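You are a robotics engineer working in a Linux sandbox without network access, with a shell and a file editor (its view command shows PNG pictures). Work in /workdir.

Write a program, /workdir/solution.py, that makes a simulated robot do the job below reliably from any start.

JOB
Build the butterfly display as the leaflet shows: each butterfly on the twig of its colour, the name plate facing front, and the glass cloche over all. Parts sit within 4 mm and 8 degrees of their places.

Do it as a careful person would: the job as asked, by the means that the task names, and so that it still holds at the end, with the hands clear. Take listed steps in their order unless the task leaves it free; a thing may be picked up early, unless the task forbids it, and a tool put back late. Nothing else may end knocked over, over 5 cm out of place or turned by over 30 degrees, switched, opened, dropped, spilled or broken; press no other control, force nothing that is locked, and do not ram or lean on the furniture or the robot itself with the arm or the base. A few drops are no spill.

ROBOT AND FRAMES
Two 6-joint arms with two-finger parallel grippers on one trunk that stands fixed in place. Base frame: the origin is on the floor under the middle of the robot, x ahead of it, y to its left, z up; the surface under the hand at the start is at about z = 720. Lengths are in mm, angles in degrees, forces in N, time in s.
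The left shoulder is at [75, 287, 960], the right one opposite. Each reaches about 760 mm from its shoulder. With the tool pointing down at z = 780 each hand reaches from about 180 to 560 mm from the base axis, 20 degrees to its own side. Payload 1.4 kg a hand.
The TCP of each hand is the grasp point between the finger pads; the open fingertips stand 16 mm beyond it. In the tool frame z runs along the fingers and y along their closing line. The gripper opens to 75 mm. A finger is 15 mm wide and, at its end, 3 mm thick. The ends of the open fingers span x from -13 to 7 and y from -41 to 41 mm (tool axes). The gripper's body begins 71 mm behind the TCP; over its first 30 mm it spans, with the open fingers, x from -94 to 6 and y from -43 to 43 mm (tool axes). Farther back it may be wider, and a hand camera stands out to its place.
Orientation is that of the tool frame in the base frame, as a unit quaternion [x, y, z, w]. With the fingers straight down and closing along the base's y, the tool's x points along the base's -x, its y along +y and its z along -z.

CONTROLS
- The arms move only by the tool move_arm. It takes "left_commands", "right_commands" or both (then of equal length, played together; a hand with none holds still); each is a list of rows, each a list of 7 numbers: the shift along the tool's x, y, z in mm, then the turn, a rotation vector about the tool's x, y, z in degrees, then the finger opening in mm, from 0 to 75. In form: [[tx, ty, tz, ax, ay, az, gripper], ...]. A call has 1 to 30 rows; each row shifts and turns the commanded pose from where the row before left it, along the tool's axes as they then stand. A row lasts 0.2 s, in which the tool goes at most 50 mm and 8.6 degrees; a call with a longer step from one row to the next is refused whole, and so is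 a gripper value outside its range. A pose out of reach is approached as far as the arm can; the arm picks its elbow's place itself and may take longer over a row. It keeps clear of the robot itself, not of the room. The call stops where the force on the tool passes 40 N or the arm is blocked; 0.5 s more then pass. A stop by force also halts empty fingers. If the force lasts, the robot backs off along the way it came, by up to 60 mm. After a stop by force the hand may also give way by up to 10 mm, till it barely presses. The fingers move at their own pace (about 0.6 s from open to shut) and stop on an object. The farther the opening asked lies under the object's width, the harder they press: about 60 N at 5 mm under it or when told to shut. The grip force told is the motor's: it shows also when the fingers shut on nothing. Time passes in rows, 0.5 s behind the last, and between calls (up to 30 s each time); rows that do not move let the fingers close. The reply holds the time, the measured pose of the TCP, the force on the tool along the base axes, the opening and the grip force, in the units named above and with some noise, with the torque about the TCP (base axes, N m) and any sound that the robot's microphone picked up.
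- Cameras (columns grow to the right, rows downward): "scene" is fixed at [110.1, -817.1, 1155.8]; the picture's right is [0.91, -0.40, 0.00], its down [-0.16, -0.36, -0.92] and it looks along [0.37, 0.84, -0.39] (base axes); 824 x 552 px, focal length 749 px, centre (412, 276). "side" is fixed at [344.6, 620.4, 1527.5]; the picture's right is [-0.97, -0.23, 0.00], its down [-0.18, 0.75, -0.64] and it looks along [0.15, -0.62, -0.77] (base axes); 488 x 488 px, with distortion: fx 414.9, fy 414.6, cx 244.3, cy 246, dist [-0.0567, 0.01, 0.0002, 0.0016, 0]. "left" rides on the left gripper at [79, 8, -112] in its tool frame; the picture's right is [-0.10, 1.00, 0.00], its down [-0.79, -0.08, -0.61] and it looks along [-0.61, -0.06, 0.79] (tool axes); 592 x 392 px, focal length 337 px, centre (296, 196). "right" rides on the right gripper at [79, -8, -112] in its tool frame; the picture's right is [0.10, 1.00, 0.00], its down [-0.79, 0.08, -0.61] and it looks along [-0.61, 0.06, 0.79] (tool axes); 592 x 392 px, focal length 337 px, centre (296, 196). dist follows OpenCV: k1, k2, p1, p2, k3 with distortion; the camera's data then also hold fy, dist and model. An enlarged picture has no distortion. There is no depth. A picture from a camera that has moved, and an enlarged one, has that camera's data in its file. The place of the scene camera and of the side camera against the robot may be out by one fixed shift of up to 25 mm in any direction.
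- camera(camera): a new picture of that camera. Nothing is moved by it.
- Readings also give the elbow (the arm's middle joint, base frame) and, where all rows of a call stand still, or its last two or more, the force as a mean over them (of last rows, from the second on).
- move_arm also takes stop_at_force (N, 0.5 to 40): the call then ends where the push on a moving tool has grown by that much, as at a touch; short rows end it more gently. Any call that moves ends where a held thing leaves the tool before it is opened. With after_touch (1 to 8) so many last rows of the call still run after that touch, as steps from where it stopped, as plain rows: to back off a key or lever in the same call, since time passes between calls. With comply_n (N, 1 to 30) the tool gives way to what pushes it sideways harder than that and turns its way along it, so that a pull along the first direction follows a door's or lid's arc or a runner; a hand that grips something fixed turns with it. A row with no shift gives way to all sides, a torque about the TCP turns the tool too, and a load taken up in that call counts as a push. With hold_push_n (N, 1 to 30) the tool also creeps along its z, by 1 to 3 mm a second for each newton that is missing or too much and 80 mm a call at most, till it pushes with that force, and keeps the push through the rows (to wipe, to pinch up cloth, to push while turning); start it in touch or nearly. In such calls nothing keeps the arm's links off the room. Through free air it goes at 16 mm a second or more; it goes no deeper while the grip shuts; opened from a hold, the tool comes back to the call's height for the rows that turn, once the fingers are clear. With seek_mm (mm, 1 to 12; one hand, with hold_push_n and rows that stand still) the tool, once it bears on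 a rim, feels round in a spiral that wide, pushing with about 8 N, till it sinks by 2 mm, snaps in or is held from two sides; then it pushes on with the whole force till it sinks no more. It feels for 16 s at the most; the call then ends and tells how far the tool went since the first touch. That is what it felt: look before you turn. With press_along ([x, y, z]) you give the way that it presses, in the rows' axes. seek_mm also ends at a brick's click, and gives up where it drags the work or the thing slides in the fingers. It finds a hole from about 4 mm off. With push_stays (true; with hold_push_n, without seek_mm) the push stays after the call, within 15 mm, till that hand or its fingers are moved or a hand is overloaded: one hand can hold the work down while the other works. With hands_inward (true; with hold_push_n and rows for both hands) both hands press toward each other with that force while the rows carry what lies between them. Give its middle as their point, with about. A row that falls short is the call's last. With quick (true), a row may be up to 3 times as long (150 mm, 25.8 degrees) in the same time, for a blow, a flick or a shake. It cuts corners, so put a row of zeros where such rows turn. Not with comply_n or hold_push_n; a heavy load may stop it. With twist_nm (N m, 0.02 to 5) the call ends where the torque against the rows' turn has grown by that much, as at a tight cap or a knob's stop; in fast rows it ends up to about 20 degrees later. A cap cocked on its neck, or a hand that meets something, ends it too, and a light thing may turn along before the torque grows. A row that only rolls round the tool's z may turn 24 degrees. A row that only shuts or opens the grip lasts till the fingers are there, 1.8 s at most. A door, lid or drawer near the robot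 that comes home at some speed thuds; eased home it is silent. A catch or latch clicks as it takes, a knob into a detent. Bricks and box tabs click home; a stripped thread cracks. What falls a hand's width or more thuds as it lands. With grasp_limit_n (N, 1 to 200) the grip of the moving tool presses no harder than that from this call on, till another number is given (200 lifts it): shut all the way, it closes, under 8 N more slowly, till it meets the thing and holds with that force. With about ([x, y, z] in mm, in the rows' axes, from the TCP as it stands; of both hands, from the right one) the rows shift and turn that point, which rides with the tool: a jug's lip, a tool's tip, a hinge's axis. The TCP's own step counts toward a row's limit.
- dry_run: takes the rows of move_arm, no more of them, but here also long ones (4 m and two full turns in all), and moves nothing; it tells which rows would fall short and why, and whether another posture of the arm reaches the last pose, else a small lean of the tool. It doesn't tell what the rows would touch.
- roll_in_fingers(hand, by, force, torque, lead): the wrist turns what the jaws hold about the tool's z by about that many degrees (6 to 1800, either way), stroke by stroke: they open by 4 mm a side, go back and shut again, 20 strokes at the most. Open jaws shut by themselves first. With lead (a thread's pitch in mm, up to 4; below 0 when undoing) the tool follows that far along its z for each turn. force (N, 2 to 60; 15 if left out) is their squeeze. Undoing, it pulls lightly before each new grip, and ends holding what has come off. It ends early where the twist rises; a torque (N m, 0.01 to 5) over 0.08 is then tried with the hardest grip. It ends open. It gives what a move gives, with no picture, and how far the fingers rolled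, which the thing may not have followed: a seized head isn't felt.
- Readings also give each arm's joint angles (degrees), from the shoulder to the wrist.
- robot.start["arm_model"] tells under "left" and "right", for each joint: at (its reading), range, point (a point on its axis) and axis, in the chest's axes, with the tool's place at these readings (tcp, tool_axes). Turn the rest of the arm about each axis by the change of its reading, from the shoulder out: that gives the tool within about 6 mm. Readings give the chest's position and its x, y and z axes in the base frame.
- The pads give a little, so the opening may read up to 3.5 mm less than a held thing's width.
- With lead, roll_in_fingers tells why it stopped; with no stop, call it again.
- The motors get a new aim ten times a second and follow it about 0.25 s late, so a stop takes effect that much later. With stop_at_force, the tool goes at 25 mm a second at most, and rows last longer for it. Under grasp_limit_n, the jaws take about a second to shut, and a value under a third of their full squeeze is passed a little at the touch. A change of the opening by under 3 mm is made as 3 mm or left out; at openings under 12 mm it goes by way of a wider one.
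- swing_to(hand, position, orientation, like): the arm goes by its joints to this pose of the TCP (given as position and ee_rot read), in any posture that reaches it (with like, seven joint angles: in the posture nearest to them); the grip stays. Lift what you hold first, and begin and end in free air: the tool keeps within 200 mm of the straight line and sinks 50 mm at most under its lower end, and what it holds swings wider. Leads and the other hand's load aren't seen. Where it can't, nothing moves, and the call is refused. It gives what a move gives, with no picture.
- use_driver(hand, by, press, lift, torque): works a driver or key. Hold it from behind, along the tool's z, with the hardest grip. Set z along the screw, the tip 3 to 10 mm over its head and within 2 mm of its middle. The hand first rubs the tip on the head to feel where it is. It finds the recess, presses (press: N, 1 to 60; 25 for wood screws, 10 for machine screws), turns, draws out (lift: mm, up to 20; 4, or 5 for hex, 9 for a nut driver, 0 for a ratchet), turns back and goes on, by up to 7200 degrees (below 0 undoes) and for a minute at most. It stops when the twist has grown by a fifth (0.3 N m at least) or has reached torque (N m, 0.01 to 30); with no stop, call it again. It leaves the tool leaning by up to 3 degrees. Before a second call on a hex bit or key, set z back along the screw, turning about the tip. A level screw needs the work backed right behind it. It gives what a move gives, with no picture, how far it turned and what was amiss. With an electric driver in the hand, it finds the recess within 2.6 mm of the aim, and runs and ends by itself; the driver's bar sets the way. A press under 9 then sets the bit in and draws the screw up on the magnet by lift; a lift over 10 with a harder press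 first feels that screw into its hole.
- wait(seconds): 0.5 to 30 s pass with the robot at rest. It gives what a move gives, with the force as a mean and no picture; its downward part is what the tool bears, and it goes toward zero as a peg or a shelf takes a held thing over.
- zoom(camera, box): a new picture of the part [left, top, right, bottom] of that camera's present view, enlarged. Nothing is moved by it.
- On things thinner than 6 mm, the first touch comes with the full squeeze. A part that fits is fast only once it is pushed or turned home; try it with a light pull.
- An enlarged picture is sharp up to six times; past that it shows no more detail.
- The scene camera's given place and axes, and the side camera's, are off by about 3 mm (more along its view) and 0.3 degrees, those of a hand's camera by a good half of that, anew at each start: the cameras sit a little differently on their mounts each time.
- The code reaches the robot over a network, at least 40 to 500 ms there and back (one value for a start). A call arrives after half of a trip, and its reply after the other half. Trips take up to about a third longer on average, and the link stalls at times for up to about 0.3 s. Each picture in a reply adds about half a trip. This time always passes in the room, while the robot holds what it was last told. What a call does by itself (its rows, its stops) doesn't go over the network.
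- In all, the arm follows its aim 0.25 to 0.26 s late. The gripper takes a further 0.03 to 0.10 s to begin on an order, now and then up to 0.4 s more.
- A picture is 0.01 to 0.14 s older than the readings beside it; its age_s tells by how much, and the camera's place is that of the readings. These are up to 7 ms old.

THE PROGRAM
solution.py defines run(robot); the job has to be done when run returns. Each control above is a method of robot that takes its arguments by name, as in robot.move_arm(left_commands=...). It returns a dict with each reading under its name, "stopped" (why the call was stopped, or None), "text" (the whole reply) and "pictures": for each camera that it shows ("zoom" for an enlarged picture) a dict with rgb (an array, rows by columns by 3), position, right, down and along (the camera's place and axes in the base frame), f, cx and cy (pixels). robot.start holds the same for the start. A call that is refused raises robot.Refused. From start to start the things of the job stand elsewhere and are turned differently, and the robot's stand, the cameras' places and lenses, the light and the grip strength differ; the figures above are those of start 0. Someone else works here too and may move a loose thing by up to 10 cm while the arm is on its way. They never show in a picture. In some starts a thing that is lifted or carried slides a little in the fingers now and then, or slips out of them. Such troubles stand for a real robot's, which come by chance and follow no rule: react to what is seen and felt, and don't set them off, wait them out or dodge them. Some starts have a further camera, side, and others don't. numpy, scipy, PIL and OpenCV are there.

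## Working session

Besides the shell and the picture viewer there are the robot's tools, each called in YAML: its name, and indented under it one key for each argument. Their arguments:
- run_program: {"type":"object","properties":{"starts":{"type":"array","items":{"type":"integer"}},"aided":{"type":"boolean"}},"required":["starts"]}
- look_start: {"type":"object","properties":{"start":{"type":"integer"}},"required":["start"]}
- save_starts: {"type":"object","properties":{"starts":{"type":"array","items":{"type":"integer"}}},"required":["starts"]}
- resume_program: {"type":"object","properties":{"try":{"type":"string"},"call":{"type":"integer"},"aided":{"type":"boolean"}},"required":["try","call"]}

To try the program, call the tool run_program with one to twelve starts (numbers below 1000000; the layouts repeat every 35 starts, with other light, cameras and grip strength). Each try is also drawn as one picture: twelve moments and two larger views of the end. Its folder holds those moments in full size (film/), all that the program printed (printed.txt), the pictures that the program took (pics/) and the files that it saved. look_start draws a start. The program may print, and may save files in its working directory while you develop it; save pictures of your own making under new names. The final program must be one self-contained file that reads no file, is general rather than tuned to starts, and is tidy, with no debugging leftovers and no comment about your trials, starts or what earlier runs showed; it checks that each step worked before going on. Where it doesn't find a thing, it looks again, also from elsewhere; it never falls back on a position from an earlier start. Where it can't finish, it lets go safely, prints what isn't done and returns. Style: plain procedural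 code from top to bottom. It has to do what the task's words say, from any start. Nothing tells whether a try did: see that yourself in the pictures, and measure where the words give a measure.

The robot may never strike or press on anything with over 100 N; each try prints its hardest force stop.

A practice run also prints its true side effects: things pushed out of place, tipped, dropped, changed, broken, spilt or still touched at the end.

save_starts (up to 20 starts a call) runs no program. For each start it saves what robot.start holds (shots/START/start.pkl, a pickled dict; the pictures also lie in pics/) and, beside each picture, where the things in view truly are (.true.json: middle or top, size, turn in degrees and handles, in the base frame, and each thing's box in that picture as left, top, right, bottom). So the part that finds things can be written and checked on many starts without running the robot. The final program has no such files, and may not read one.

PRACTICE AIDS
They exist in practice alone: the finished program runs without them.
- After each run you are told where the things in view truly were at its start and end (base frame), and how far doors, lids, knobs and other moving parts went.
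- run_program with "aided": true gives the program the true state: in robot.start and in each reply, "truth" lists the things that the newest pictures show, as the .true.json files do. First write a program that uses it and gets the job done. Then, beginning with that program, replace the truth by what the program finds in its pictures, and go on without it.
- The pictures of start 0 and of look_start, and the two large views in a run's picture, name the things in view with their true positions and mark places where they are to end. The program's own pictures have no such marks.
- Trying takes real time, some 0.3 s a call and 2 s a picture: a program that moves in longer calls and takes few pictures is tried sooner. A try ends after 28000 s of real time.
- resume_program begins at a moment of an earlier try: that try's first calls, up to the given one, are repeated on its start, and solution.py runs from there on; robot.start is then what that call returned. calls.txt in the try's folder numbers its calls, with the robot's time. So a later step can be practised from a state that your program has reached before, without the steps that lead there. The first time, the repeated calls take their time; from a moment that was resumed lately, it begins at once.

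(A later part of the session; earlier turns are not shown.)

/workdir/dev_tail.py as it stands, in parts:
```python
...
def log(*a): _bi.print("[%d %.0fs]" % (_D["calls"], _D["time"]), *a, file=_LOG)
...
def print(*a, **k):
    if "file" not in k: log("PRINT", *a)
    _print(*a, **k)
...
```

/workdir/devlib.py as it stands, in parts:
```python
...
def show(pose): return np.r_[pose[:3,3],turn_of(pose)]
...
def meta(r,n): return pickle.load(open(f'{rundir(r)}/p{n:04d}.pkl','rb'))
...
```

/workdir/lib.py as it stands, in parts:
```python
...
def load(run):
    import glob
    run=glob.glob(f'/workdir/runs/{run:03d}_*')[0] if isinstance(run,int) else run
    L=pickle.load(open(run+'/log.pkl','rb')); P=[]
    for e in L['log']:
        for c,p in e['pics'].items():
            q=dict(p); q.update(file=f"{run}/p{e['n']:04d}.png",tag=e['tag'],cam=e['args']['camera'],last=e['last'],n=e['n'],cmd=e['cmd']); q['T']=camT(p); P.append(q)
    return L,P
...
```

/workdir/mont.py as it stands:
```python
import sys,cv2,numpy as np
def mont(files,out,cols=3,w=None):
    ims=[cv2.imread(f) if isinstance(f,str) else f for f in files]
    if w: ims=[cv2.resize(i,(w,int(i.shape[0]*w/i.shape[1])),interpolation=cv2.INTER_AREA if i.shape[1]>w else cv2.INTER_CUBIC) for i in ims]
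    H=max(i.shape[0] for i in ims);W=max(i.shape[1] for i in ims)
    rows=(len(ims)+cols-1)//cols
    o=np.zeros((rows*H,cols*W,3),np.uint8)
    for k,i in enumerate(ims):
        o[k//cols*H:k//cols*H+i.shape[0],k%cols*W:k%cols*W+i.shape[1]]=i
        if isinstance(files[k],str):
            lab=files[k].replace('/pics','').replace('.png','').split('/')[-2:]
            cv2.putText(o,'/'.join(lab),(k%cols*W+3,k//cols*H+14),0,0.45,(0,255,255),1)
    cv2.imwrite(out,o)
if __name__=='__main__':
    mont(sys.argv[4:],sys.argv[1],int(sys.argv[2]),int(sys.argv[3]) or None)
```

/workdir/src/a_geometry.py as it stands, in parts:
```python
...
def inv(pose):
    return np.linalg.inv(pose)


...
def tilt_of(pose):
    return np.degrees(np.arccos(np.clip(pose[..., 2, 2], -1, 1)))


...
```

```bash
cd /workdir && cat src/h_handling.py src/z_main.py dev_tail.py dev_extra.py build.py lg.sh
```

```text
# ---------------------------------------------------------------- handling

HOVER, SQUEEZE, CLOCHE_MASS = 12.0, 40, 0.35


def check_hold(cell, arm):
    """Notices when the fingers have lost their part, and notes where that was."""
    if arm["holds"] and not max(arm["gripped"] - 5, 1.5) < arm["width"] < arm["gripped"] + 5:
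        cell["hints"][arm["holds"]] = tool_of(arm)[:2, 3]
        arm.update(holds=None, load=0.0)
        raise Trouble("it is not in the fingers")


def back_off(cell, arm):
    """Opens the fingers a little and draws the hand back along them."""
    set_fingers(cell, arm, min(max(arm["width"], arm["gripped"]) + SPARE_OPENING - 2, OPEN))
    tool = tool_of(arm)
    for back, speed in ((14, 0.15), (BACK_OFF, 0.4)):
        nudge(cell, arm, tool @ shift(0, 0, -back), speed=speed)


def lift(cell, arm, height):
    """Raises the held part straight up, slowly at first."""
    tool = tool_of(arm)
    for step, speed in ((16, 0.15), *((each, 0.3) for each in np.linspace(0, height, int(height / 45) + 2)[1:])):
        nudge(cell, arm, shift(0, 0, step) @ tool, speed=speed)
        check_hold(cell, arm)


def take(cell, name, move):
    """Grips a part as planned, with last looks on the way, and lifts it."""
    arm, pose = cell["arms"][move["hand"]], cell["poses"][name]
    aim = inv(pose) @ move["start"]
    grip = aim @ move["tool"]
    arm.update(opening=min(move["width"] + SPARE_OPENING, OPEN), gripped=move["width"])
    travel(cell, arm, motor_joints(arm, pose @ grip @ shift(0, 0, -BACK_OFF)))
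    for back in (BACK_OFF, 20):
        settle(cell, arm, pose @ grip @ shift(0, 0, -back), 2.5)
        if name == "cloche":
            photograph(cell, arm, apply(pose, (0, 0, 195)), 40)
            continue
        picture = photograph(cell, arm, middle_of(name, pose), SHAPES[name]["radius"] + 8)
        pose, rating = match(cell, [picture], name, pose, (1.5, 2))
        if rating < 0.3:
            raise Trouble("it is no longer where it was")
    cell["poses"][name] = pose
    settle(cell, arm, pose @ grip @ shift(0, 0, -7), 1.5, 2)
    settle(cell, arm, pose @ grip, 1.0)
    held = inv(tool_of(arm)) @ pose @ aim
    set_fingers(cell, arm, 0.0, grasp_limit_n=SQUEEZE)
    if not max(move["width"] - 4.5, 1.5) < arm["width"] < move["width"] + 4:
        back_off(cell, arm)
        raise Trouble("the fingers did not shut on it")
    arm.update(holds=name, held=held, gripped=arm["width"], load=CLOCHE_MASS * (name == "cloche"))
    cell["poses"].pop(name)
    lift(cell, arm, CLOCHE_LIFT if name == "cloche" else LIFT)


def watch(cell, arm, points, distances):
    """Brings the other hand's camera to where it sees these points from the side."""
    watcher, middle = other_arm(cell, arm), points.mean(axis=0)
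    joints, eyes = viewpoints(watcher, middle, distances, (0, 12, 24, 34, 44, 54))
    blockers = standing_pieces(cell) + arm_pieces(arm, arm["joints"], arm["width"])
    blockers += placed_pieces(arm["holds"], held_pose(arm))
    blind = np.mean([hidden(point, eyes, blockers) for point in points], axis=0)
    own = unit((tool_of(arm) @ arm["camera"])[:3, 3] - middle)
    steep = unit(eyes - middle)[:, 2] * (-25 if arm["load"] else 10)
    costs = (60 * blind + 25 * (unit(eyes - middle) @ own) ** 2 + norm(eyes - middle) / 25 + steep
             + np.abs(joints - watcher["joints"]).max(axis=1) / 15)
    go_to_best(cell, watcher, joints, costs, 35)


def pictures_of(cell, name, point):
    """Pictures of a part by both hands' cameras from where they are."""
    return [photograph(cell, arm, point, SHAPES[name]["radius"] + 25) for arm in cell["arms"].values()]


def measure(cell, arm, host, place):
    """Sees how the part sits in the fingers and where its host is; gives the change in mm and degrees."""
    name, before = arm["holds"], held_pose(arm)
    point = (middle_of(name, before) + (cell["poses"][host] @ place)[:3, 3]) / 2
    pictures = pictures_of(cell, name, point if name != "cloche" else before[:3, 3] / 2)
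    doubt = (2, 2, 2, 4, 4, 0.2 if name in BUTTERFLIES else 4) if name != "cloche" else (3, 1.5)
    pose, rating = match(cell, pictures, name, before, doubt, host)
    if rating < 0.3:
        raise Trouble("it does not sit in the fingers as expected")
    arm["held"] = inv(tool_of(arm)) @ pose
    change = inv(before) @ pose
    return norm(change[:3, 3]), tilt_of(change)


def over(cell, arm, host, place, height):
    """The tool's pose that has the held part at a height over a place on a host."""
    return shift(0, 0, height) @ cell["poses"][host] @ place @ inv(arm["held"])


def line_up(cell, arm, host, place, entry):
    """Brings the held part just over a place on a host, as both cameras see it."""
    travel(cell, arm, motor_joints(arm, over(cell, arm, host, place, entry + HOVER + 8)))
    settle(cell, arm, over(cell, arm, host, place, entry + HOVER), 2.5, 2)
    watch(cell, arm, np.r_[apply(cell["poses"][host] @ place, ring(4, entry + 1, sides=5)),
                           apply(held_pose(arm), [(0, 0, -1), (0, 0, -5)])], (230, 280, 340, 420))
    for index in range(5):
        distance, angle = measure(cell, arm, host, place)
        if angle > 10:
            raise Trouble("it has turned in the fingers")
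        if index and distance < 1 and angle < 1.5:
            break
        settle(cell, arm, over(cell, arm, host, place, entry + 5), 1.2, 4)


def sink(cell, arm, goal, entry):
    """Feels for the hole with the held part and lowers it in; tells whether it went down."""
    def offset():
        return held_pose(arm)[:3, 3] - goal[:3, 3]

    def aim(height, share=1.0, aside=(0, 0)):
        nudge(cell, arm, shift(*aside, height) @ goal @ inv(arm["held"]), share, 0.1)
        check_hold(cell, arm)

    for _ in range(4):
        for index in range(10):
            if norm(offset()[:2]) < 0.45 + 0.07 * index and entry - 0.5 < offset()[2] < entry + 4:
                break
            aim(entry + 2, 0.75)
        for share in (1.0, 0.8, 0.6):
            if offset()[2] > entry - 2.8:
                aim(entry - 4.5, share)
        if offset()[2] < entry - 2.8:
            for _ in range(3):
                if offset()[2] > 0.8:
                    aim(0, aside=offset()[:2] / 2)
            return offset()[2] < 2
        aim(entry + 4)
    return False


def lower_cloche(cell, arm, place):
    """Lowers the cloche over the display by steps, each after a look at its rim."""
    travel(cell, arm, motor_joints(arm, over(cell, arm, "base", place, CLOCHE_LIFT - 12)))
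    for height in (CLOCHE_LIFT - 15, 160, 130, 104, 76, 48, 24):
        settle(cell, arm, over(cell, arm, "base", place, height), 1.5, 4)
        watch(cell, arm, apply(held_pose(arm), ring(82, 0, sides=12)) * (1, 1, 0.7), (340, 400, 460))
        for _ in range(3):
            distance, _ = measure(cell, arm, "base", place)
            if distance < 1.5:
                break
            settle(cell, arm, over(cell, arm, "base", place, height), 1.5, 4)
        check_hold(cell, arm)
    for height in (14, 5, 0, -1.5):
        settle(cell, arm, over(cell, arm, "base", place, height), 1.2, 2)


def let_go(cell, arm):
    cell["poses"][arm["holds"]] = held_pose(arm)
    arm.update(holds=None, load=0.0)
    back_off(cell, arm)


def put(cell, arm, move):
    """Takes the held part to the end of a planned move and lets go of it there."""
    name = arm["holds"]
    host, entry = (SEATS[name][0], SEATS[name][2]) if move["final"] else ("tray", 0)
    place = inv(cell["poses"][host]) @ move["end"]
    if not move["final"] and tilt_of(place) < 1 and height_over_floor(name, place) > 2:
        entry = SEATS[name][2]
    if name == "cloche" and move["final"]:
        lower_cloche(cell, arm, place)
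    else:
        line_up(cell, arm, host, place, entry)
        if not entry:
            settle(cell, arm, over(cell, arm, host, place, -0.5), 1, 3)
        elif not sink(cell, arm, cell["poses"][host] @ place, entry):
            raise Trouble("it does not go in")
    let_go(cell, arm)


def set_down(cell, arm):
    """Lays the held part on a free place of the tray as it is held, and lets go."""
    name, cloud = arm["holds"], obstacles(cell, arm)
    for spot in free_spots(cloud, 0):
        for yaw, pitch in itertools.product((0, 40, -40), (0, 20, 35)):
            tool = shift(spot) @ pointing(yaw, pitch)
            tool = shift(0, 0, max(-height_over_floor(name, tool @ arm["held"]), TRAY + 22)) @ tool
            if joint_room(rough_joints(arm, tool)) > 3 and gap_at(arm, tool, arm["width"], cloud) > 3:
                if try_travel(cell, arm, motor_joints(arm, shift(0, 0, 25) @ tool)):
                    settle(cell, arm, tool, 1.5, 3)
                    return let_go(cell, arm)
    raise Trouble("there is no place to set it down")


def is_seated(cell, name):
    error = inv(seat_of(cell, name)) @ cell["poses"][name]
    askew = tilt_of(error) / 2 if name in ROUND else max(tilt_of(error) / 1.3, abs(turn_of(error)[2]))
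    return norm(error[:3, 3]) < (3.5 if name == "cloche" else 2.5) and askew < 5


def seen_seated(cell, pictures, name):
    """Whether these pictures show a part in its seat."""
    pose, rating = match(cell, pictures, name, cell["poses"][name], (1.5, 3), SEATS[name][0])
    if rating > 0.4:
        cell["poses"][name] = pose
    return rating > 0.4 and is_seated(cell, name)


def install(cell, name):
    """Moves a part once, into its seat or toward it; tells whether it is then seen seated."""
    locate(cell, name)
    if is_seated(cell, name):
        return True
    move = plan(cell, name)
    arm = cell["arms"][move["hand"]]
    try:
        take(cell, name, move)
    except Trouble:
        check_hold(cell, arm)
        if not arm["holds"]:
            raise
    for attempt in range(6):
        try:
            move = plan(cell, name, regrip=attempt > 3) if attempt else move
            put(cell, arm, move)
            return move["final"] and seen_seated(cell, pictures_of(cell, name, middle_of(name, move["end"])), name)
        except Trouble as trouble:
            check_hold(cell, arm)
            if not arm["holds"]:
                raise
            print("%s: %s; trying again" % (name, trouble))
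            if norm(held_pose(arm)[:3, 3] - move["end"][:3, 3]) < 25:
                lift(cell, arm, 25)
    set_down(cell, arm)
    return False


# --------------------------------------------------------------------- job

STEPS = (("fir cone", "snail", "toadstool", "name plate"),
         ("lower branch",),
         ("blue butterfly", "white butterfly", "green butterfly", "orange butterfly"),
         ("upper branch",),
         ("pink butterfly", "yellow butterfly", "purple butterfly", "teal butterfly", "red butterfly"),
         ("cloche",))
TRIES = 12


def prepare(cell):
    """Finds the base, learns each arm's errors from it and looks where the parts are."""
    for arm in cell["arms"].values():
        follow(cell, arm, [arm["joints"], REST])
    find_base(cell)
    for hand in HANDS[::-1]:
        calibrate(cell, cell["arms"][hand])
        stand_back(cell, cell["arms"][hand])
    take_stock(cell)


def review(cell):
    """Looks over the display from both sides; parts that are not seen seated are no longer done."""
    pictures = []
    for arm in cell["arms"].values():
        pictures += look_at(cell, arm, np.array([0.0, 0.0, 55.0]), 110, 2, (280, 340, 400))
    cell["done"] = [name for name in cell["done"] if seen_seated(cell, pictures, name)]


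def complete(cell, names, tries):
    """Works on these parts until all are seated; a stubborn one waits while the others go in."""
    while any(name not in cell["done"] for name in names):
        name = min((name for name in names if name not in cell["done"]), key=lambda name: tries[name] // 4)
        if tries[name] >= TRIES:
            raise Trouble("the %s would not go into its place" % name)
        tries[name] += 1
        try:
            if install(cell, name):
                cell["done"].append(name)
        except Trouble as trouble:
            print("%s: %s" % (name, trouble))
            if holder_of(cell, name):
                raise


def run(robot):
    cell = dict(robot=robot, poses={}, hints={}, done=[],
                arms={hand: new_arm(robot.start, hand) for hand in HANDS})
    tries, due = dict.fromkeys(SEATS, 0), []
    try:
        prepare(cell)
        for step in STEPS:
            due += step
            complete(cell, due, tries)
            if len(step) > 1:
                review(cell)
                complete(cell, due, tries)
    except Trouble as trouble:
        print("Stopped: %s." % trouble)
    for arm in cell["arms"].values():
        stand_back(cell, arm)
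    missing = [name for step in STEPS for name in step if name not in cell["done"]]
    print("Not done: %s." % ", ".join(missing) if missing else "The display is complete.")


# ======================================================= development logging
import pickle as _pk, time as _tm, traceback as _tb, os as _os
np.set_printoptions(precision=2, suppress=True, linewidth=200)
_D = dict(n=0, calls=0, t0=_tm.time(), time=0, cell=None)
_LOG = open("log.txt", "w", buffering=1)
import builtins as _bi
def log(*a): _bi.print("[%d %.0fs]" % (_D["calls"], _D["time"]), *a, file=_LOG)
def _show(pose): return np.r_[pose[:3, 3], turn_of(pose)]
class _Proxy:
    def __init__(s, r): s.r = r; s.start = r.start; s.Refused = r.Refused
    def __getattr__(s, name):
        def f(**k):
            r = getattr(s.r, name)(**k); _D["calls"] += 1; _D["reply"] = r; _D["time"] = r.get("time", _D["time"])
            if name == "move_arm":
                h = "left" if "left_commands" in k else "right"
                _D.setdefault("moves", []).append((_D["calls"], h, k, {a: b for a, b in r.items() if a != "pictures"}, _D["cell"]["arms"][h]["command"].copy()))
                odd = [l for l in r["text"].split("\n") if ":" not in l or any(w in l.lower() for w in ("reach", "short", "sound", "heard", "thud", "click", "seek", "felt"))]
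                if r["stopped"] or odd: log("   !", h, r["stopped"], odd)
            return r
        return f
_PIECES = {id(p): i for i, p in enumerate([*FINGERS[-1], *FINGERS[1], *PALM, *ARM_PIECES.values()])}
_photograph = photograph
def photograph(cell, arm, point, radius):
    p = _photograph(cell, arm, point, radius); p["n"] = _D["calls"]; shot = _D["reply"]["pictures"]["zoom"]
    cv2.imwrite("p%04d.png" % p["n"], shot["rgb"][:, :, ::-1])
    _pk.dump(dict(shot={a: b for a, b in shot.items() if a != "rgb"}, pose=p["pose"], hand=arm["hand"], point=point, radius=radius, arms=cell["arms"], poses=cell["poses"],
                  blockers=[(_PIECES[id(a)], b) for a, b in p["blockers"]]), open("p%04d.pkl" % p["n"], "wb"))
    return p
def _trace(name, fmt):
    g = globals().get(name)
    if g is None: return
    def f(*a, **k):
        t = _tm.time()
        try: r = g(*a, **k)
        except Trouble as e: log(name, "TROUBLE", e); raise
        try: log(name, fmt(r, *a, **k), "(%.1fs)" % (_tm.time() - t))
        except Exception as e: log(name, "fmt error", repr(e))
        return r
    globals()[name] = f
def _fit_text(r, pictures, bodies, *a, **k):
    _D.setdefault("fits", []).append((_D["calls"], [p.get("n") for p in pictures], [dict(b) for b in bodies], r[0]))
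    return "#%d %s " % (len(_D["fits"]) - 1, [p.get("n") for p in pictures]) + " ".join("%s %s s%.2f" % (b["name"], _show(b["pose"]), b["support"]) for b in bodies)
_fit_edges = fit_edges
def fit_edges(pictures, bodies, *a, **k):
    r = _fit_edges(pictures, bodies, *a, **k); _D["fit"] = _fit_text(r, pictures, bodies); return r
def _match_text(r, cell, pictures, name, pose, doubt, host=None):
    k = len(_D["fits"]) - 1; k -= not np.allclose(_D["fits"][k][2][0]["pose"], r[0]); f = _D["fits"][k]
    return "#%d %s %s %s d%s r%.2f s%s" % (k, f[1], name, _show(r[0]).round(1), np.r_[r[0][:3, 3] - pose[:3, 3], turn_of(r[0] @ inv(pose))].round(1), r[1], np.array([b["support"] for b in f[2]]))
_match = match
_trace("match", _match_text)
_guesses, _loud = guesses, match
def guesses(cell, pictures, name):
    global match
    match = _match
    try: g = _guesses(cell, pictures, name)
    finally: match = _loud
    log("guesses", name, np.array([x[1] for x in g]), (middle_of(name, g[0][0]).round(), "tilt %.0f" % tilt_of(g[0][0])) if g else None); return g
def _grip_text(T):
    y = heading(T[:, 1]) - 90; d = spin(2, -y) @ T
    return "%s y%.0f p%.0f" % ((T @ [0, 0, 14, 1])[:3].round().astype(int), wrap(y), np.degrees(np.arctan2(d[0, 2], -d[2, 2])))
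_trace("plan", lambda m, cell, name, regrip=False: "%s merit %.0f %s %s %s" % (name, m["merit"] + 20, m["hand"], _grip_text(m["tool"]), "" if m["final"] else "STOP %s" % _show(m["end"]).round()))
_trace("take", lambda r, cell, name, move: "width %.1f" % cell["arms"][move["hand"]]["width"])
_trace("sink", lambda r, cell, arm, goal, entry: "%s %s" % (r, held_pose(arm)[:3, 3] - goal[:3, 3]))
_trace("is_seated", lambda r, cell, name: "%s %s %s" % (name, r, _show(inv(seat_of(cell, name)) @ cell["poses"][name]).round(1)))
for _n in ("put", "locate", "set_down", "review"): _trace(_n, lambda r, *a, **k: "")
_install = install
def install(cell, name):
    _pk.dump({k: v for k, v in cell.items() if k != "robot"}, open("cp%04d.pkl" % _D["calls"], "wb")); log("=====", name)
    return _install(cell, name)
_print = _bi.print
def print(*a, **k):
    if "file" not in k: log("PRINT", *a)
    _print(*a, **k)
_trace("calibrate", lambda r, cell, arm: (arm["hand"], arm["offsets"], _show(arm["mount"]), _show(inv(arm["lens"]) @ arm["camera"])))
_new_arm = new_arm
_send = send
def send(cell, *a, **k):
    _D["cell"] = cell
    return _send(cell, *a, **k)
exec(open("/workdir/dev_extra.py").read())
_run = run
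def run(robot):
    try: _run(_Proxy(robot))
    except Exception: log(_tb.format_exc()); print(_tb.format_exc().strip().split("\n")[-1])
    finally:
        _pk.dump({k: _D.get(k) for k in ("fits", "moves")}, open("log.pkl", "wb"))
        print("calls", _D["calls"], "robot time %.0f" % _D["time"], "real %.0f" % (_tm.time() - _D["t0"]))
# build.py [final] [resume RUN START CALL]
import glob,sys,base64
s=''.join(open(f).read() for f in sorted(glob.glob('/workdir/src/*.py')))
if 'final' not in sys.argv:
    extra=open('/workdir/dev_extra.py').read()
    if 'resume' in sys.argv:
        r,st,c=map(int,sys.argv[sys.argv.index('resume')+1:][:3])
        f=glob.glob(f'/workdir/runs/{r:03d}_start{st}*/cp{c:04d}.pkl')[0]
        extra+=f'\nimport base64\ndef prepare(cell):\n    cell.update(_pk.loads(base64.b64decode({base64.b64encode(open(f,"rb").read())!r}))); _D["calls"]={c}; _D["cell"]=cell\n    for a in cell["arms"].values(): a.setdefault("gripped",0)\n'
        extra+='def new_arm(*a): return None\n'
    s+=open('/workdir/dev_tail.py').read().replace('exec(open("/workdir/dev_extra.py").read())',extra)
open('/workdir/solution.py','w').write(s); print(len(s.split('\n')),'lines')
# lg.sh RUN START FROMPATTERN
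sed -n "/${3:-calibrate}/,\$p" runs/$(printf %03d $1)_start$2/log.txt | grep -v "^  \|^Trace" | sed 's/np.float64//g; s/array//g; s/  */ /g; s/\([0-9]\.[0-9][0-9]\)[0-9]*/\1/g; s/\[ /[/g; s/ \]/]/g; s/ butterfly//g; s/ ([0-9.]*s)$//' | cut -c1-${W:-190}
```

```bash
cd /workdir && ./lg.sh 17 18 | head -70; cat sh.py; cat devlib.py
```

```text
[25 39s] calibrate ('right', ([1.14, -0.15, -0.18, 4.49, 0.84, 3.43]), ([-534.92, 48.1 , -774.76, -0.33, -0.27, -1.8]), ([0.49, 2.28, 4.42, -0.01, -0.22, -0.14]))
[46 66s] calibrate ('left', ([0.79, 0.68, 0.16, -0.04, 3.36, -2.85]), ([-547.26, 63.98, -767.23, 0.15, -1.36, -2.64]), ([2.1 , 0.36, -2.93, 0.01, 0.01, -0.12]))
[63 94s] match #42 [49, 51, 53, 55, 57, 59, 61, 63] cloche [58.9 351.7 -37.3 0. 0.1 -0.] d[1.6 0.6 -0.8 0. 0.1 -0.] r0.63 s[0.87]
[75 112s] guesses lower branch [0.86 0.85 0.24 0.19 0.18] (([4., 180., -7.]), 'tilt 92')
[75 112s] guesses upper branch [0.86 0.86 0.85 0.84 0.12] (([-161., 282., -1.]), 'tilt 0')
[75 112s] guesses name plate [0.72 0.68 0.63 0.61 0.55 0.44] (([-140., 2., -17.]), 'tilt 5')
[75 112s] guesses green [0.49 0.49 0.49 0.44 0.42 0.39 0.39 0.39 0.37 0.36 0.27 0.25 0.23 0.19 0.18] (([58., -142., -5.]), 'tilt 1')
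[75 112s] guesses white [0.77 0.45 0.45 0.42 0.4] (([-94., -308., -4.]), 'tilt 1')
[75 112s] guesses orange [0.43 0.42 0.42 0.4 0.39 0.37 0.36 0.35 0.32 0.31 0.26 0.23 0.21 0.18 0.18] (([57., -292., -4.]), 'tilt 3')
[75 112s] guesses blue [0.56 0.56 0.55 0.42 0.42 0.41 0.41 0.41 0.38 0.38 0.32 0.24 0.23 0.21 0.17] (([-17., -262., -5.]), 'tilt 0')
[75 112s] guesses purple [0.64 0.64 0.64 0.47 0.47 0.46 0.41 0.4 0.4 0.32 0.24 0.23 0.2 0.19 0.17] (([-17., -186., -5.]), 'tilt 0')
[75 112s] guesses teal [0.53 0.53 0.52 0.45 0.41 0.41 0.38 0.36 0.34 0.33 0.31 0.3 0.24 0.22 0.21] (([-18., -337., -5.]), 'tilt 1')
[75 112s] guesses pink [0.78 0.26 0.2 0.19 0.17] (([-93., -232., -4.]), 'tilt 1')
[75 112s] guesses red [0.45 0.45 0.44 0.44 0.43 0.42 0.42 0.4 0.4 0.36 0.25 0.23 0.2 0.17 0.16] (([57., -215., -4.]), 'tilt 3')
[75 112s] guesses yellow [0.59 0.59 0.59 0.45 0.41 0.41 0.39 0.36 0.32 0.24 0.24 0.21 0.19 0.18 0.17] (([-93., -383., -3.]), 'tilt 1')
[75 112s] guesses toadstool [0.81 0.45 0.37 0.21 0.13] (([16., 470., -25.]), 'tilt 0')
[75 112s] guesses snail [0.58 0.58 0.57 0.45 0.44] (([-145., 9., -15.]), 'tilt 91')
[75 112s] guesses fir cone [0.78 0.67 0.53 0.51 0.] (([-28., 476., -23.]), 'tilt 17')
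[75 112s] ===== fir cone
[79 119s] match #337 [77, 79] fir cone [-23.5 476.3 -42.8 -8.5 -11.2 84.6] d[-1.5 -2.7 0.8 -5.3 3.1 -7.6] r0.66 s[0.66]
[79 119s] guesses fir cone [0.75 0.72 0.6 0.56] (([-30., 476., -20.]), 'tilt 73')
[79 119s] locate
[79 119s] is_seated fir cone False [14.9 501. -18.4 -70.9 57.9 115.2]
[79 119s] plan fir cone merit -1 left [1 -2 21] y-70 p40
[81 126s] match #347 [81] fir cone [-20. 460.2 -28. -69.1 56.7 117.3] d[-0.9 2.2 -1.6 1.6 1.5 0.5] r0.42 s[0.34]
[83 129s] match #348 [83] fir cone [-20.1 460.4 -28. -69.4 56.7 117.1] d[-0.1 0.2 -0. -0.1 -0.2 0.1] r0.43 s[0.36]
[91 142s] take TROUBLE the fingers did not shut on it
[91 142s] PRINT fir cone: the fingers did not shut on it
[91 142s] ===== fir cone
[95 149s] match #350 [93, 95] fir cone [-20.5 459.8 -26.4 -70.7 58.9 115.1] d[-0.4 -0.6 1.6 -2. -1. -0.9] r0.05 s[0.07]
[95 149s] guesses fir cone [0.72 0.6 0.49] (([-73., 454., -49.]), 'tilt 81')
[95 149s] locate
[95 149s] is_seated fir cone False [-24.1 481.6 -44.6 -91.4 38.5 107.4]
[95 149s] plan TROUBLE no grip reaches both the part and its seat
[95 149s] PRINT fir cone: no grip reaches both the part and its seat
[95 149s] ===== fir cone
[99 159s] match #359 [97, 99] fir cone [-60. 438.2 -49.8 -93.3 44.2 103.] d[-2. -0.4 2.7 -4.1 -1.9 -3.3] r0.45 s[0.43]
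[99 159s] guesses fir cone [0.58 0.25] (([-78., 462., -36.]), 'tilt 91')
[99 159s] locate
[99 159s] is_seated fir cone False [-56.3 486.5 -27.6 -50.3 78.1 37.2]
[99 159s] plan fir cone merit -34 left [3 1 23] y10 p90 STOP [-112. 89. -26. -65. 70. 52.]
[102 165s] match #364 [102] fir cone [-90. 443.7 -35.3 -50.4 77.2 37.8] d[0.3 0.2 0.3 0.5 -0.4 0.7] r0.64 s[0.55]
[105 168s] match #366 [105] fir cone [-89.9 443.8 -35.2 -50. 76.8 37.7] d[0.1 0.1 0.2 0.4 -0.4 -0.2] r0.64 s[0.59]
[115 182s] take width 19.3
[120 194s] match #369 [119, 120] fir cone [-111.3 93.9 -9.2 -64.4 80.1 49.1] d[0.3 4.5 3.7 -6.4 5.7 -4.7] r0.58 s[0.58 0.67]
[125 199s] match #371 [124, 125] fir cone [-113.5 92.5 -21.6 -65.3 73.1 46.] d[-1.5 4.2 -0.8 -4.3 -1.7 -4.5] r0.71 s[0.78 0.66]
[131 207s] match #372 [130, 131] fir cone [-112.8 89.3 -22.7 -62.6 69.9 51.6] d[0.3 -0.1 -0.2 1. -0.8 -1.6] r0.63 s[0.74 0.64]
[135 211s] match #375 [134, 135] fir cone [-112.6 91.7 -23. -65.1 67.3 50.7] d[-1.2 1.5 -1.3 0.6 -3.3 0.1] r0.64 s[0.68 0.5]
[139 215s] match #377 [138, 139] fir cone [-111.6 90.7 -22.3 -62.8 69.8 50.4] d[0.2 1.4 -1. 0.9 -1.7 -2.3] r0.68 s[0.71 0.49]
[145 224s] put
[145 224s] ===== fir cone
[150 234s] match #379 [148, 150] fir cone [-119.5 91.9 -22.9 -64.6 80.7 48.2] d[-8.4 0.1 4.3 -6.8 4.6 -5.3] r0.74 s[0.71]
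[150 234s] locate
[150 234s] is_seated fir cone False [-85.5 134.9 -14.9 -64.6 80.7 48.2]
[150 234s] plan fir cone merit -27 left [3 0 23] y-180 p-90 STOP [-87. 103. -26. -116. 21. 116.]
[153 246s] match #381 [153] fir cone [-120. 92.7 -24.2 -63.3 80.5 49.4] d[-0.5 0.8 -1.3 1.4 0.7 -0.1] r0.57 s[0.51]
[156 249s] match #382 [156] fir cone [-119.9 92.5 -24.2 -64. 80.2 50.1] d[0.1 -0.2 -0.1 -0. 0.1 0.9] r0.57 s[0.5]
[164 261s] take width 19.6
[169 270s] match #384 [168, 169] fir cone [-86.1 101.8 -13.2 -118.9 21.9 112.9] d[1. -0.6 0.1 -1. -2.8 -1.1] r0.39 s[0.5 0.38]
[173 273s] match #387 [172, 173] fir cone [-86.3 102.5 -18.6 -122.6 20.8 111.5] d[0.5 0. 2.3 -2.2 -5.3 0.7] r0.44 s[0.48 0.41]
[173 273s] put TROUBLE a pose is out of the left arm's reach
[173 273s] PRINT fir cone: a pose is out of the left arm's reach; trying again
[175 278s] plan fir cone merit -28 left [2 0 25] y180 p-99 STOP [-87. 103. -24. -124. 21. 111.]
[181 285s] match #389 [180, 181] fir cone [-85.9 104. -8.5 -132.9 21.5 106.7] d[0.5 1.5 2.3 -4. -5.7 2.8] r0.38 s[0.44 0.37]
[181 285s] put TROUBLE a pose is out of the left arm's reach
[181 285s] PRINT fir cone: a pose is out of the left arm's reach; trying again
[183 290s] plan fir cone merit -31 left [1 0 25] y178 p-106 STOP [-111. 89. -26. -62. 74. 62.]
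[190 305s] match #391 [189, 190] fir cone [-115.8 89.7 -20. -49.5 69.3 62.] d[-4.7 1.7 -5.9 10.3 -0.2 -6.5] r0.53 s[0.53 0.12]
[190 305s] put TROUBLE it has turned in the fingers
[190 305s] PRINT fir cone: it has turned in the fingers; trying again
# sh.py RUN START items...   item = #fit  or picture number
import sys
from devlib import *
r=(int(sys.argv[1]),int(sys.argv[2])); L=pickle.load(open(rundir(r)+'/log.pkl','rb')); out=[]; W=int(os.environ.get('W',592)); COLS=int(os.environ.get('C',3))
for it in sys.argv[3:]:
    if it[0]=='f':
        call,ns,bodies,cams=L['fits'][int(it[1:])]
        for n,cam in zip(ns,cams):
            p=pic(r,n); I=draw(p,bodies,(),1,cam) if not os.environ.get('RAW') else draw(p,[]); out.append((I,f'{it} p{n} {p["hand"]}'))
    else: p=pic(r,int(it)); out.append((draw(p,[]),f'p{it} {p["hand"]}'))
ims=[]
for I,t in out:
    I=cv2.resize(I,(W,W*392//592),interpolation=cv2.INTER_AREA if W<592 else cv2.INTER_CUBIC); cv2.putText(I,t,(4,14),0,.5,(0,255,255),1); ims.append(I)
while len(ims)%COLS: ims.append(ims[0]*0)
cv2.imwrite('/workdir/v/a.png',np.vstack([np.hstack(ims[i:i+COLS]) for i in range(0,len(ims),COLS)]))
# development helpers on top of the production modules
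import glob,pickle,time,sys,os
sys.path.insert(0,'/workdir')
for f in sorted(glob.glob('/workdir/src/*.py')): exec(compile(open(f).read(),f,'exec'))
from mont import mont
np.set_printoptions(precision=2,suppress=True,linewidth=170)
def draw(picture,bodies,blockers=(),scale=1,cam=None,crop=None):
    p=dict(picture); p['pose']=picture['pose'] if cam is None else cam
    I=np.clip(p['rgb'][:,:,::-1]**.75*255,0,255).astype('u1'); I=cv2.resize(I,None,fx=scale,fy=scale,interpolation=cv2.INTER_CUBIC)
    for b in bodies:
        oth=[x for o in bodies if o is not b for x in placed_pieces(o['name'],o['pose'])]
        X=outline(p,b['name'],b['pose'],oth+list(blockers))[0]
        for u in (project(p,apply(b['pose'],X))+.5)*scale-.5: cv2.circle(I,tuple((u*4).astype(int)),4,(255,255,0),-1,cv2.LINE_AA,2)
    return I
def old(run):
    import meas
    out={}
    for n,p in meas.loadc(run).items():
        if p['cam'] not in HANDS: continue
        w=p['last'][p['cam']+'_width']
        out[n]=lambda p=p,w=w:picture_from(dict(p,rgb=meas.img(p)),p['T'],np.ones(3),[(a,p['tool'][p['cam']]@b) for a,b in hand_pieces(w)[:8]])
    return out
def show(pose): return np.r_[pose[:3,3],turn_of(pose)]
_ALL=[*FINGERS[-1],*FINGERS[1],*PALM,*ARM_PIECES.values()]
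def rundir(r): return glob.glob(f'/workdir/runs/{r:03d}_*')[0] if isinstance(r,int) else f'/workdir/runs/{r[0]:03d}_start{r[1]}'
def numbers(r): return sorted(int(f[-8:-4]) for f in glob.glob(rundir(r)+'/p0*.pkl'))
def meta(r,n): return pickle.load(open(f'{rundir(r)}/p{n:04d}.pkl','rb'))
def pic(r,n,balance=None):
    m=meta(r,n); rgb=cv2.imread(f'{rundir(r)}/p{n:04d}.png')[:,:,::-1]
    p=picture_from(dict(m['shot'],rgb=rgb),m['pose'],m['arms'][m['hand']]['balance'] if balance is None else balance,[(_ALL[i],b) for i,b in m['blockers']]); p.update(n=n,hand=m['hand']); return p
```

```bash
cd /workdir && python3 sh.py 17 18 77 79 f347 f348 93 95 97 99 f364
```

```text
(no output)
```

View /workdir/v/a.png

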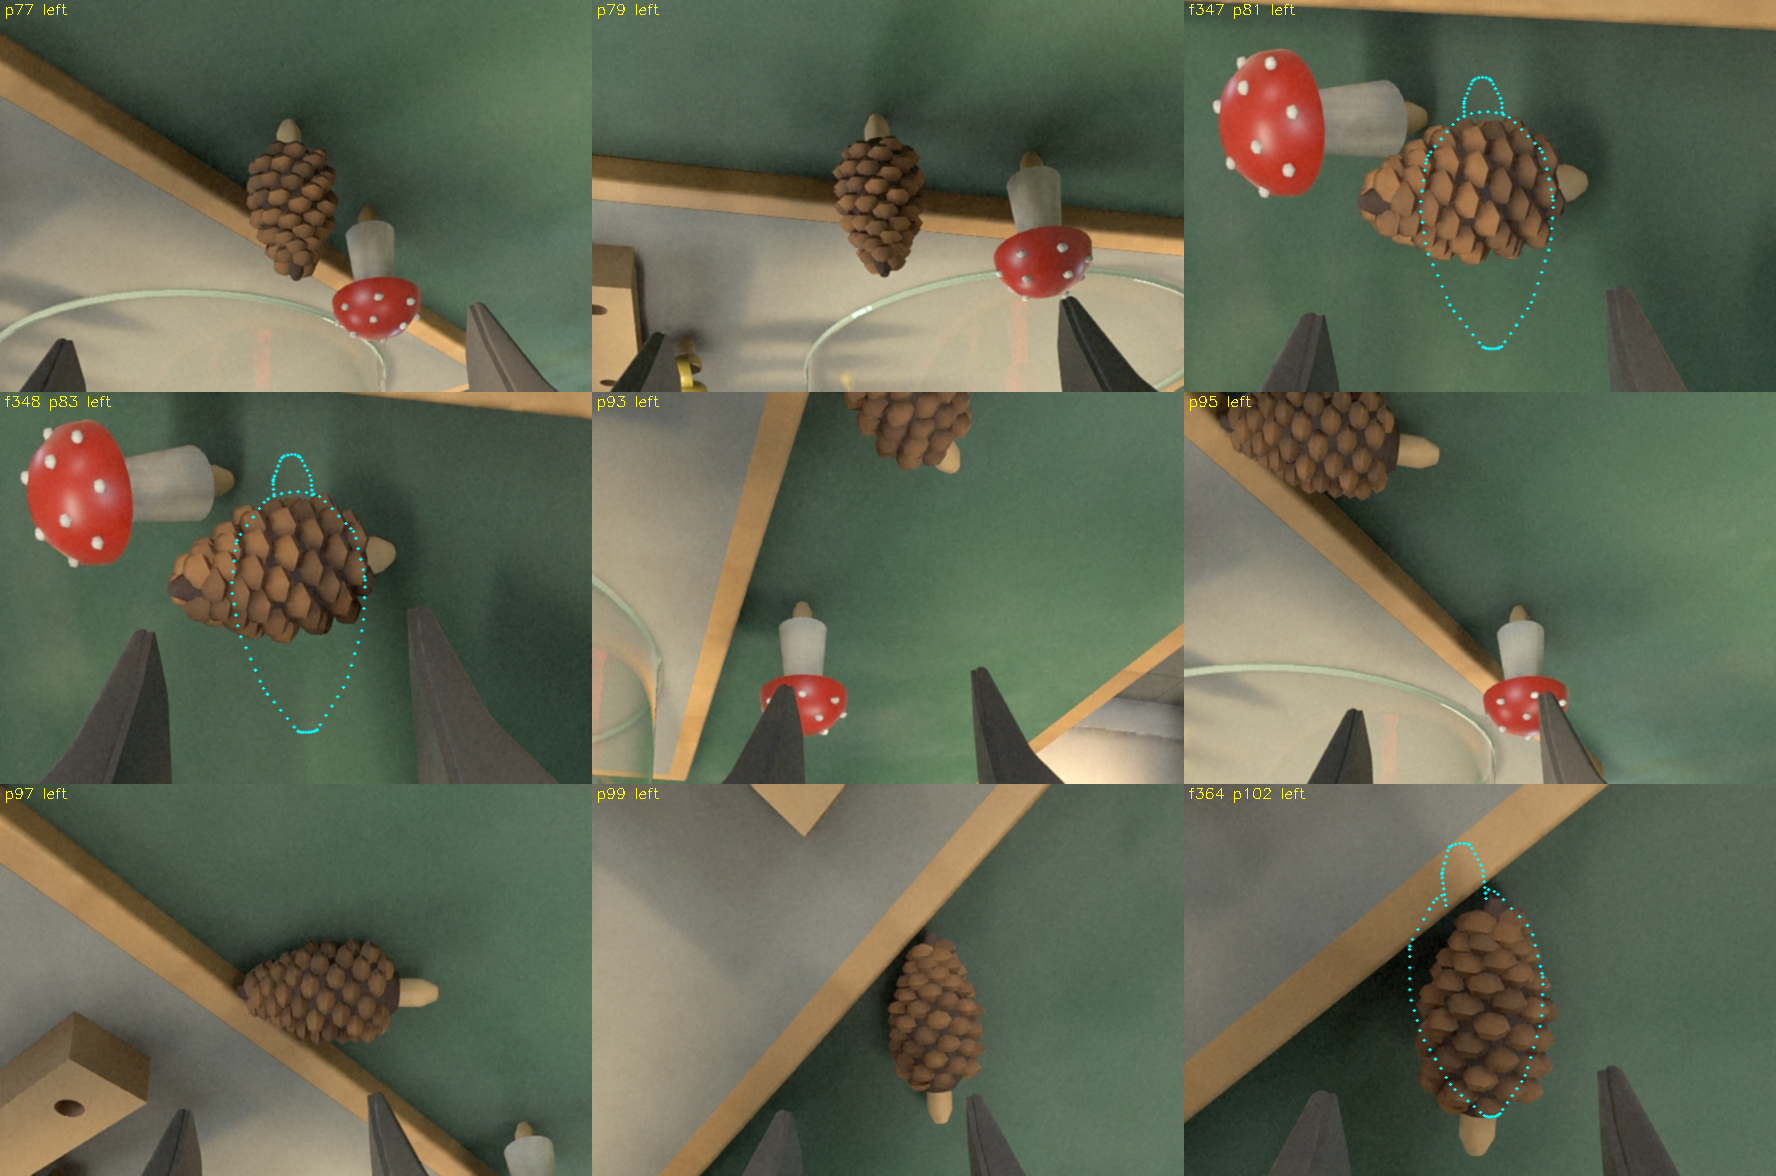

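```bash
cd /workdir && W=444 C=4 python3 sh.py 17 18 f337 f338 f339 f340 f341 f342 f343 f344 f345; python3 - <<'E'
import pickle,numpy as np
exec(open('/workdir/devlib.py').read())
L=pickle.load(open('runs/017_start18/log.pkl','rb'))
for k in range(336,347):
    c,ns,b,cams=L['fits'][k]; print(k,ns,show(b[0]['pose']),b[0]['support'],tilt_of(b[0]['pose']),[show(inv(meta((17,18),n)['pose'])@cam).round(1) for n,cam in zip(ns,cams)])
for n in (77,79): print(show(meta((17,18),n)['pose']))
E
```

```text
336 [77, 79] [-22.79 477.23 -43.46  -8.94 -13.28  90.78] 0.5891089108910891 14.375546367431953 [array([-0.2,  0.2,  0. , -0. , -0. ,  0. ]), array([ 0.1, -0.3, -0. ,  0. ,  0. ,  0. ])]
337 [77, 79] [-23.48 476.32 -42.81  -8.47 -11.21  84.57] 0.6582914572864321 12.798204464095976 [array([-0.3,  0.5,  0.1, -0. , -0. , -0. ]), array([ 0.1, -0.4, -0.1,  0. ,  0. ,  0. ])]
338 [79, 77] [-19.1  457.98 -26.42 -70.94  57.92 115.24] 0.8888888888888888 73.28869807052725 [array([ 0.1, -0.2, -0.1,  0. ,  0. ,  0. ]), array([-0.1,  0.2, -0. , -0. , -0. , -0. ])]
339 [79, 77] [-20.45 458.49 -27.94 -69.65  58.68 112.93] 0.8402777777777778 73.57067705712788 [array([-0.1,  0.1, -0. , -0. , -0. , -0. ]), array([ 0.1,  0.1,  0.1, -0. ,  0. ,  0. ])]
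340 [79, 77] [-24.91 462.55 -42.35 -26.06  -1.45  25.24] 0.8466257668711656 25.883169293200208 [array([ 0.3, -0.2,  0. ,  0. ,  0. ,  0. ]), array([-0.5, -0.1,  0. ,  0. , -0. , -0. ])]
341 [79, 77] [-26.2  467.41 -42.76 -21.27  -0.29  36.53] 0.8810810810810811 20.907013207084788 [array([ 0.3, -0.1, -0.1,  0. ,  0. ,  0. ]), array([-0.5, -0.1,  0.1,  0. , -0.1, -0. ])]
342 [79, 77] [   8.55  445.09  -35.94 -109.86   42.76  109.7 ] 0.6122448979591837 92.45382305891525 [array([-0.1,  0. , -0. , -0. , -0. , -0. ]), array([ 0., -0.,  0.,  0.,  0.,  0.])]
343 [79, 77] [   9.76  449.12  -33.26 -119.87   47.38  117.25] 0.6403940886699507 95.25513334797623 [array([-0. ,  0.1,  0. , -0. , -0. ,  0. ]), array([-0. , -0.3, -0. ,  0. ,  0. , -0. ])]
344 [77, 79] [-32.5  475.65 -31.84 -24.14  -8.57  40.81] 0.686046511627907 25.06750912884458 [array([-0.3,  0.6,  0.2, -0.1, -0. , -0. ]), array([-0.1, -0.7, -0.2,  0.1, -0. ,  0. ])]
345 [77, 79] [-29.29 475.78 -34.96 -22.99 -10.24  47.27] 0.7398843930635838 24.443409647938644 [array([ 0.3, -0.1,  0.1, -0. ,  0. ,  0. ]), array([-0.4,  0.2,  0.1, -0. , -0. , -0. ])]
346 [81] [-19.21 458.09 -26.39 -70.84  57.92 115.26] 0.3047619047619048 73.23087333204113 [array([-0. , -0.1,  0. ,  0. , -0. , -0. ])]
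[-156.89  575.54   92.1   102.38   45.24   35.43]
[-72.9  631.01  89.25 108.52  11.23  11.33]
```

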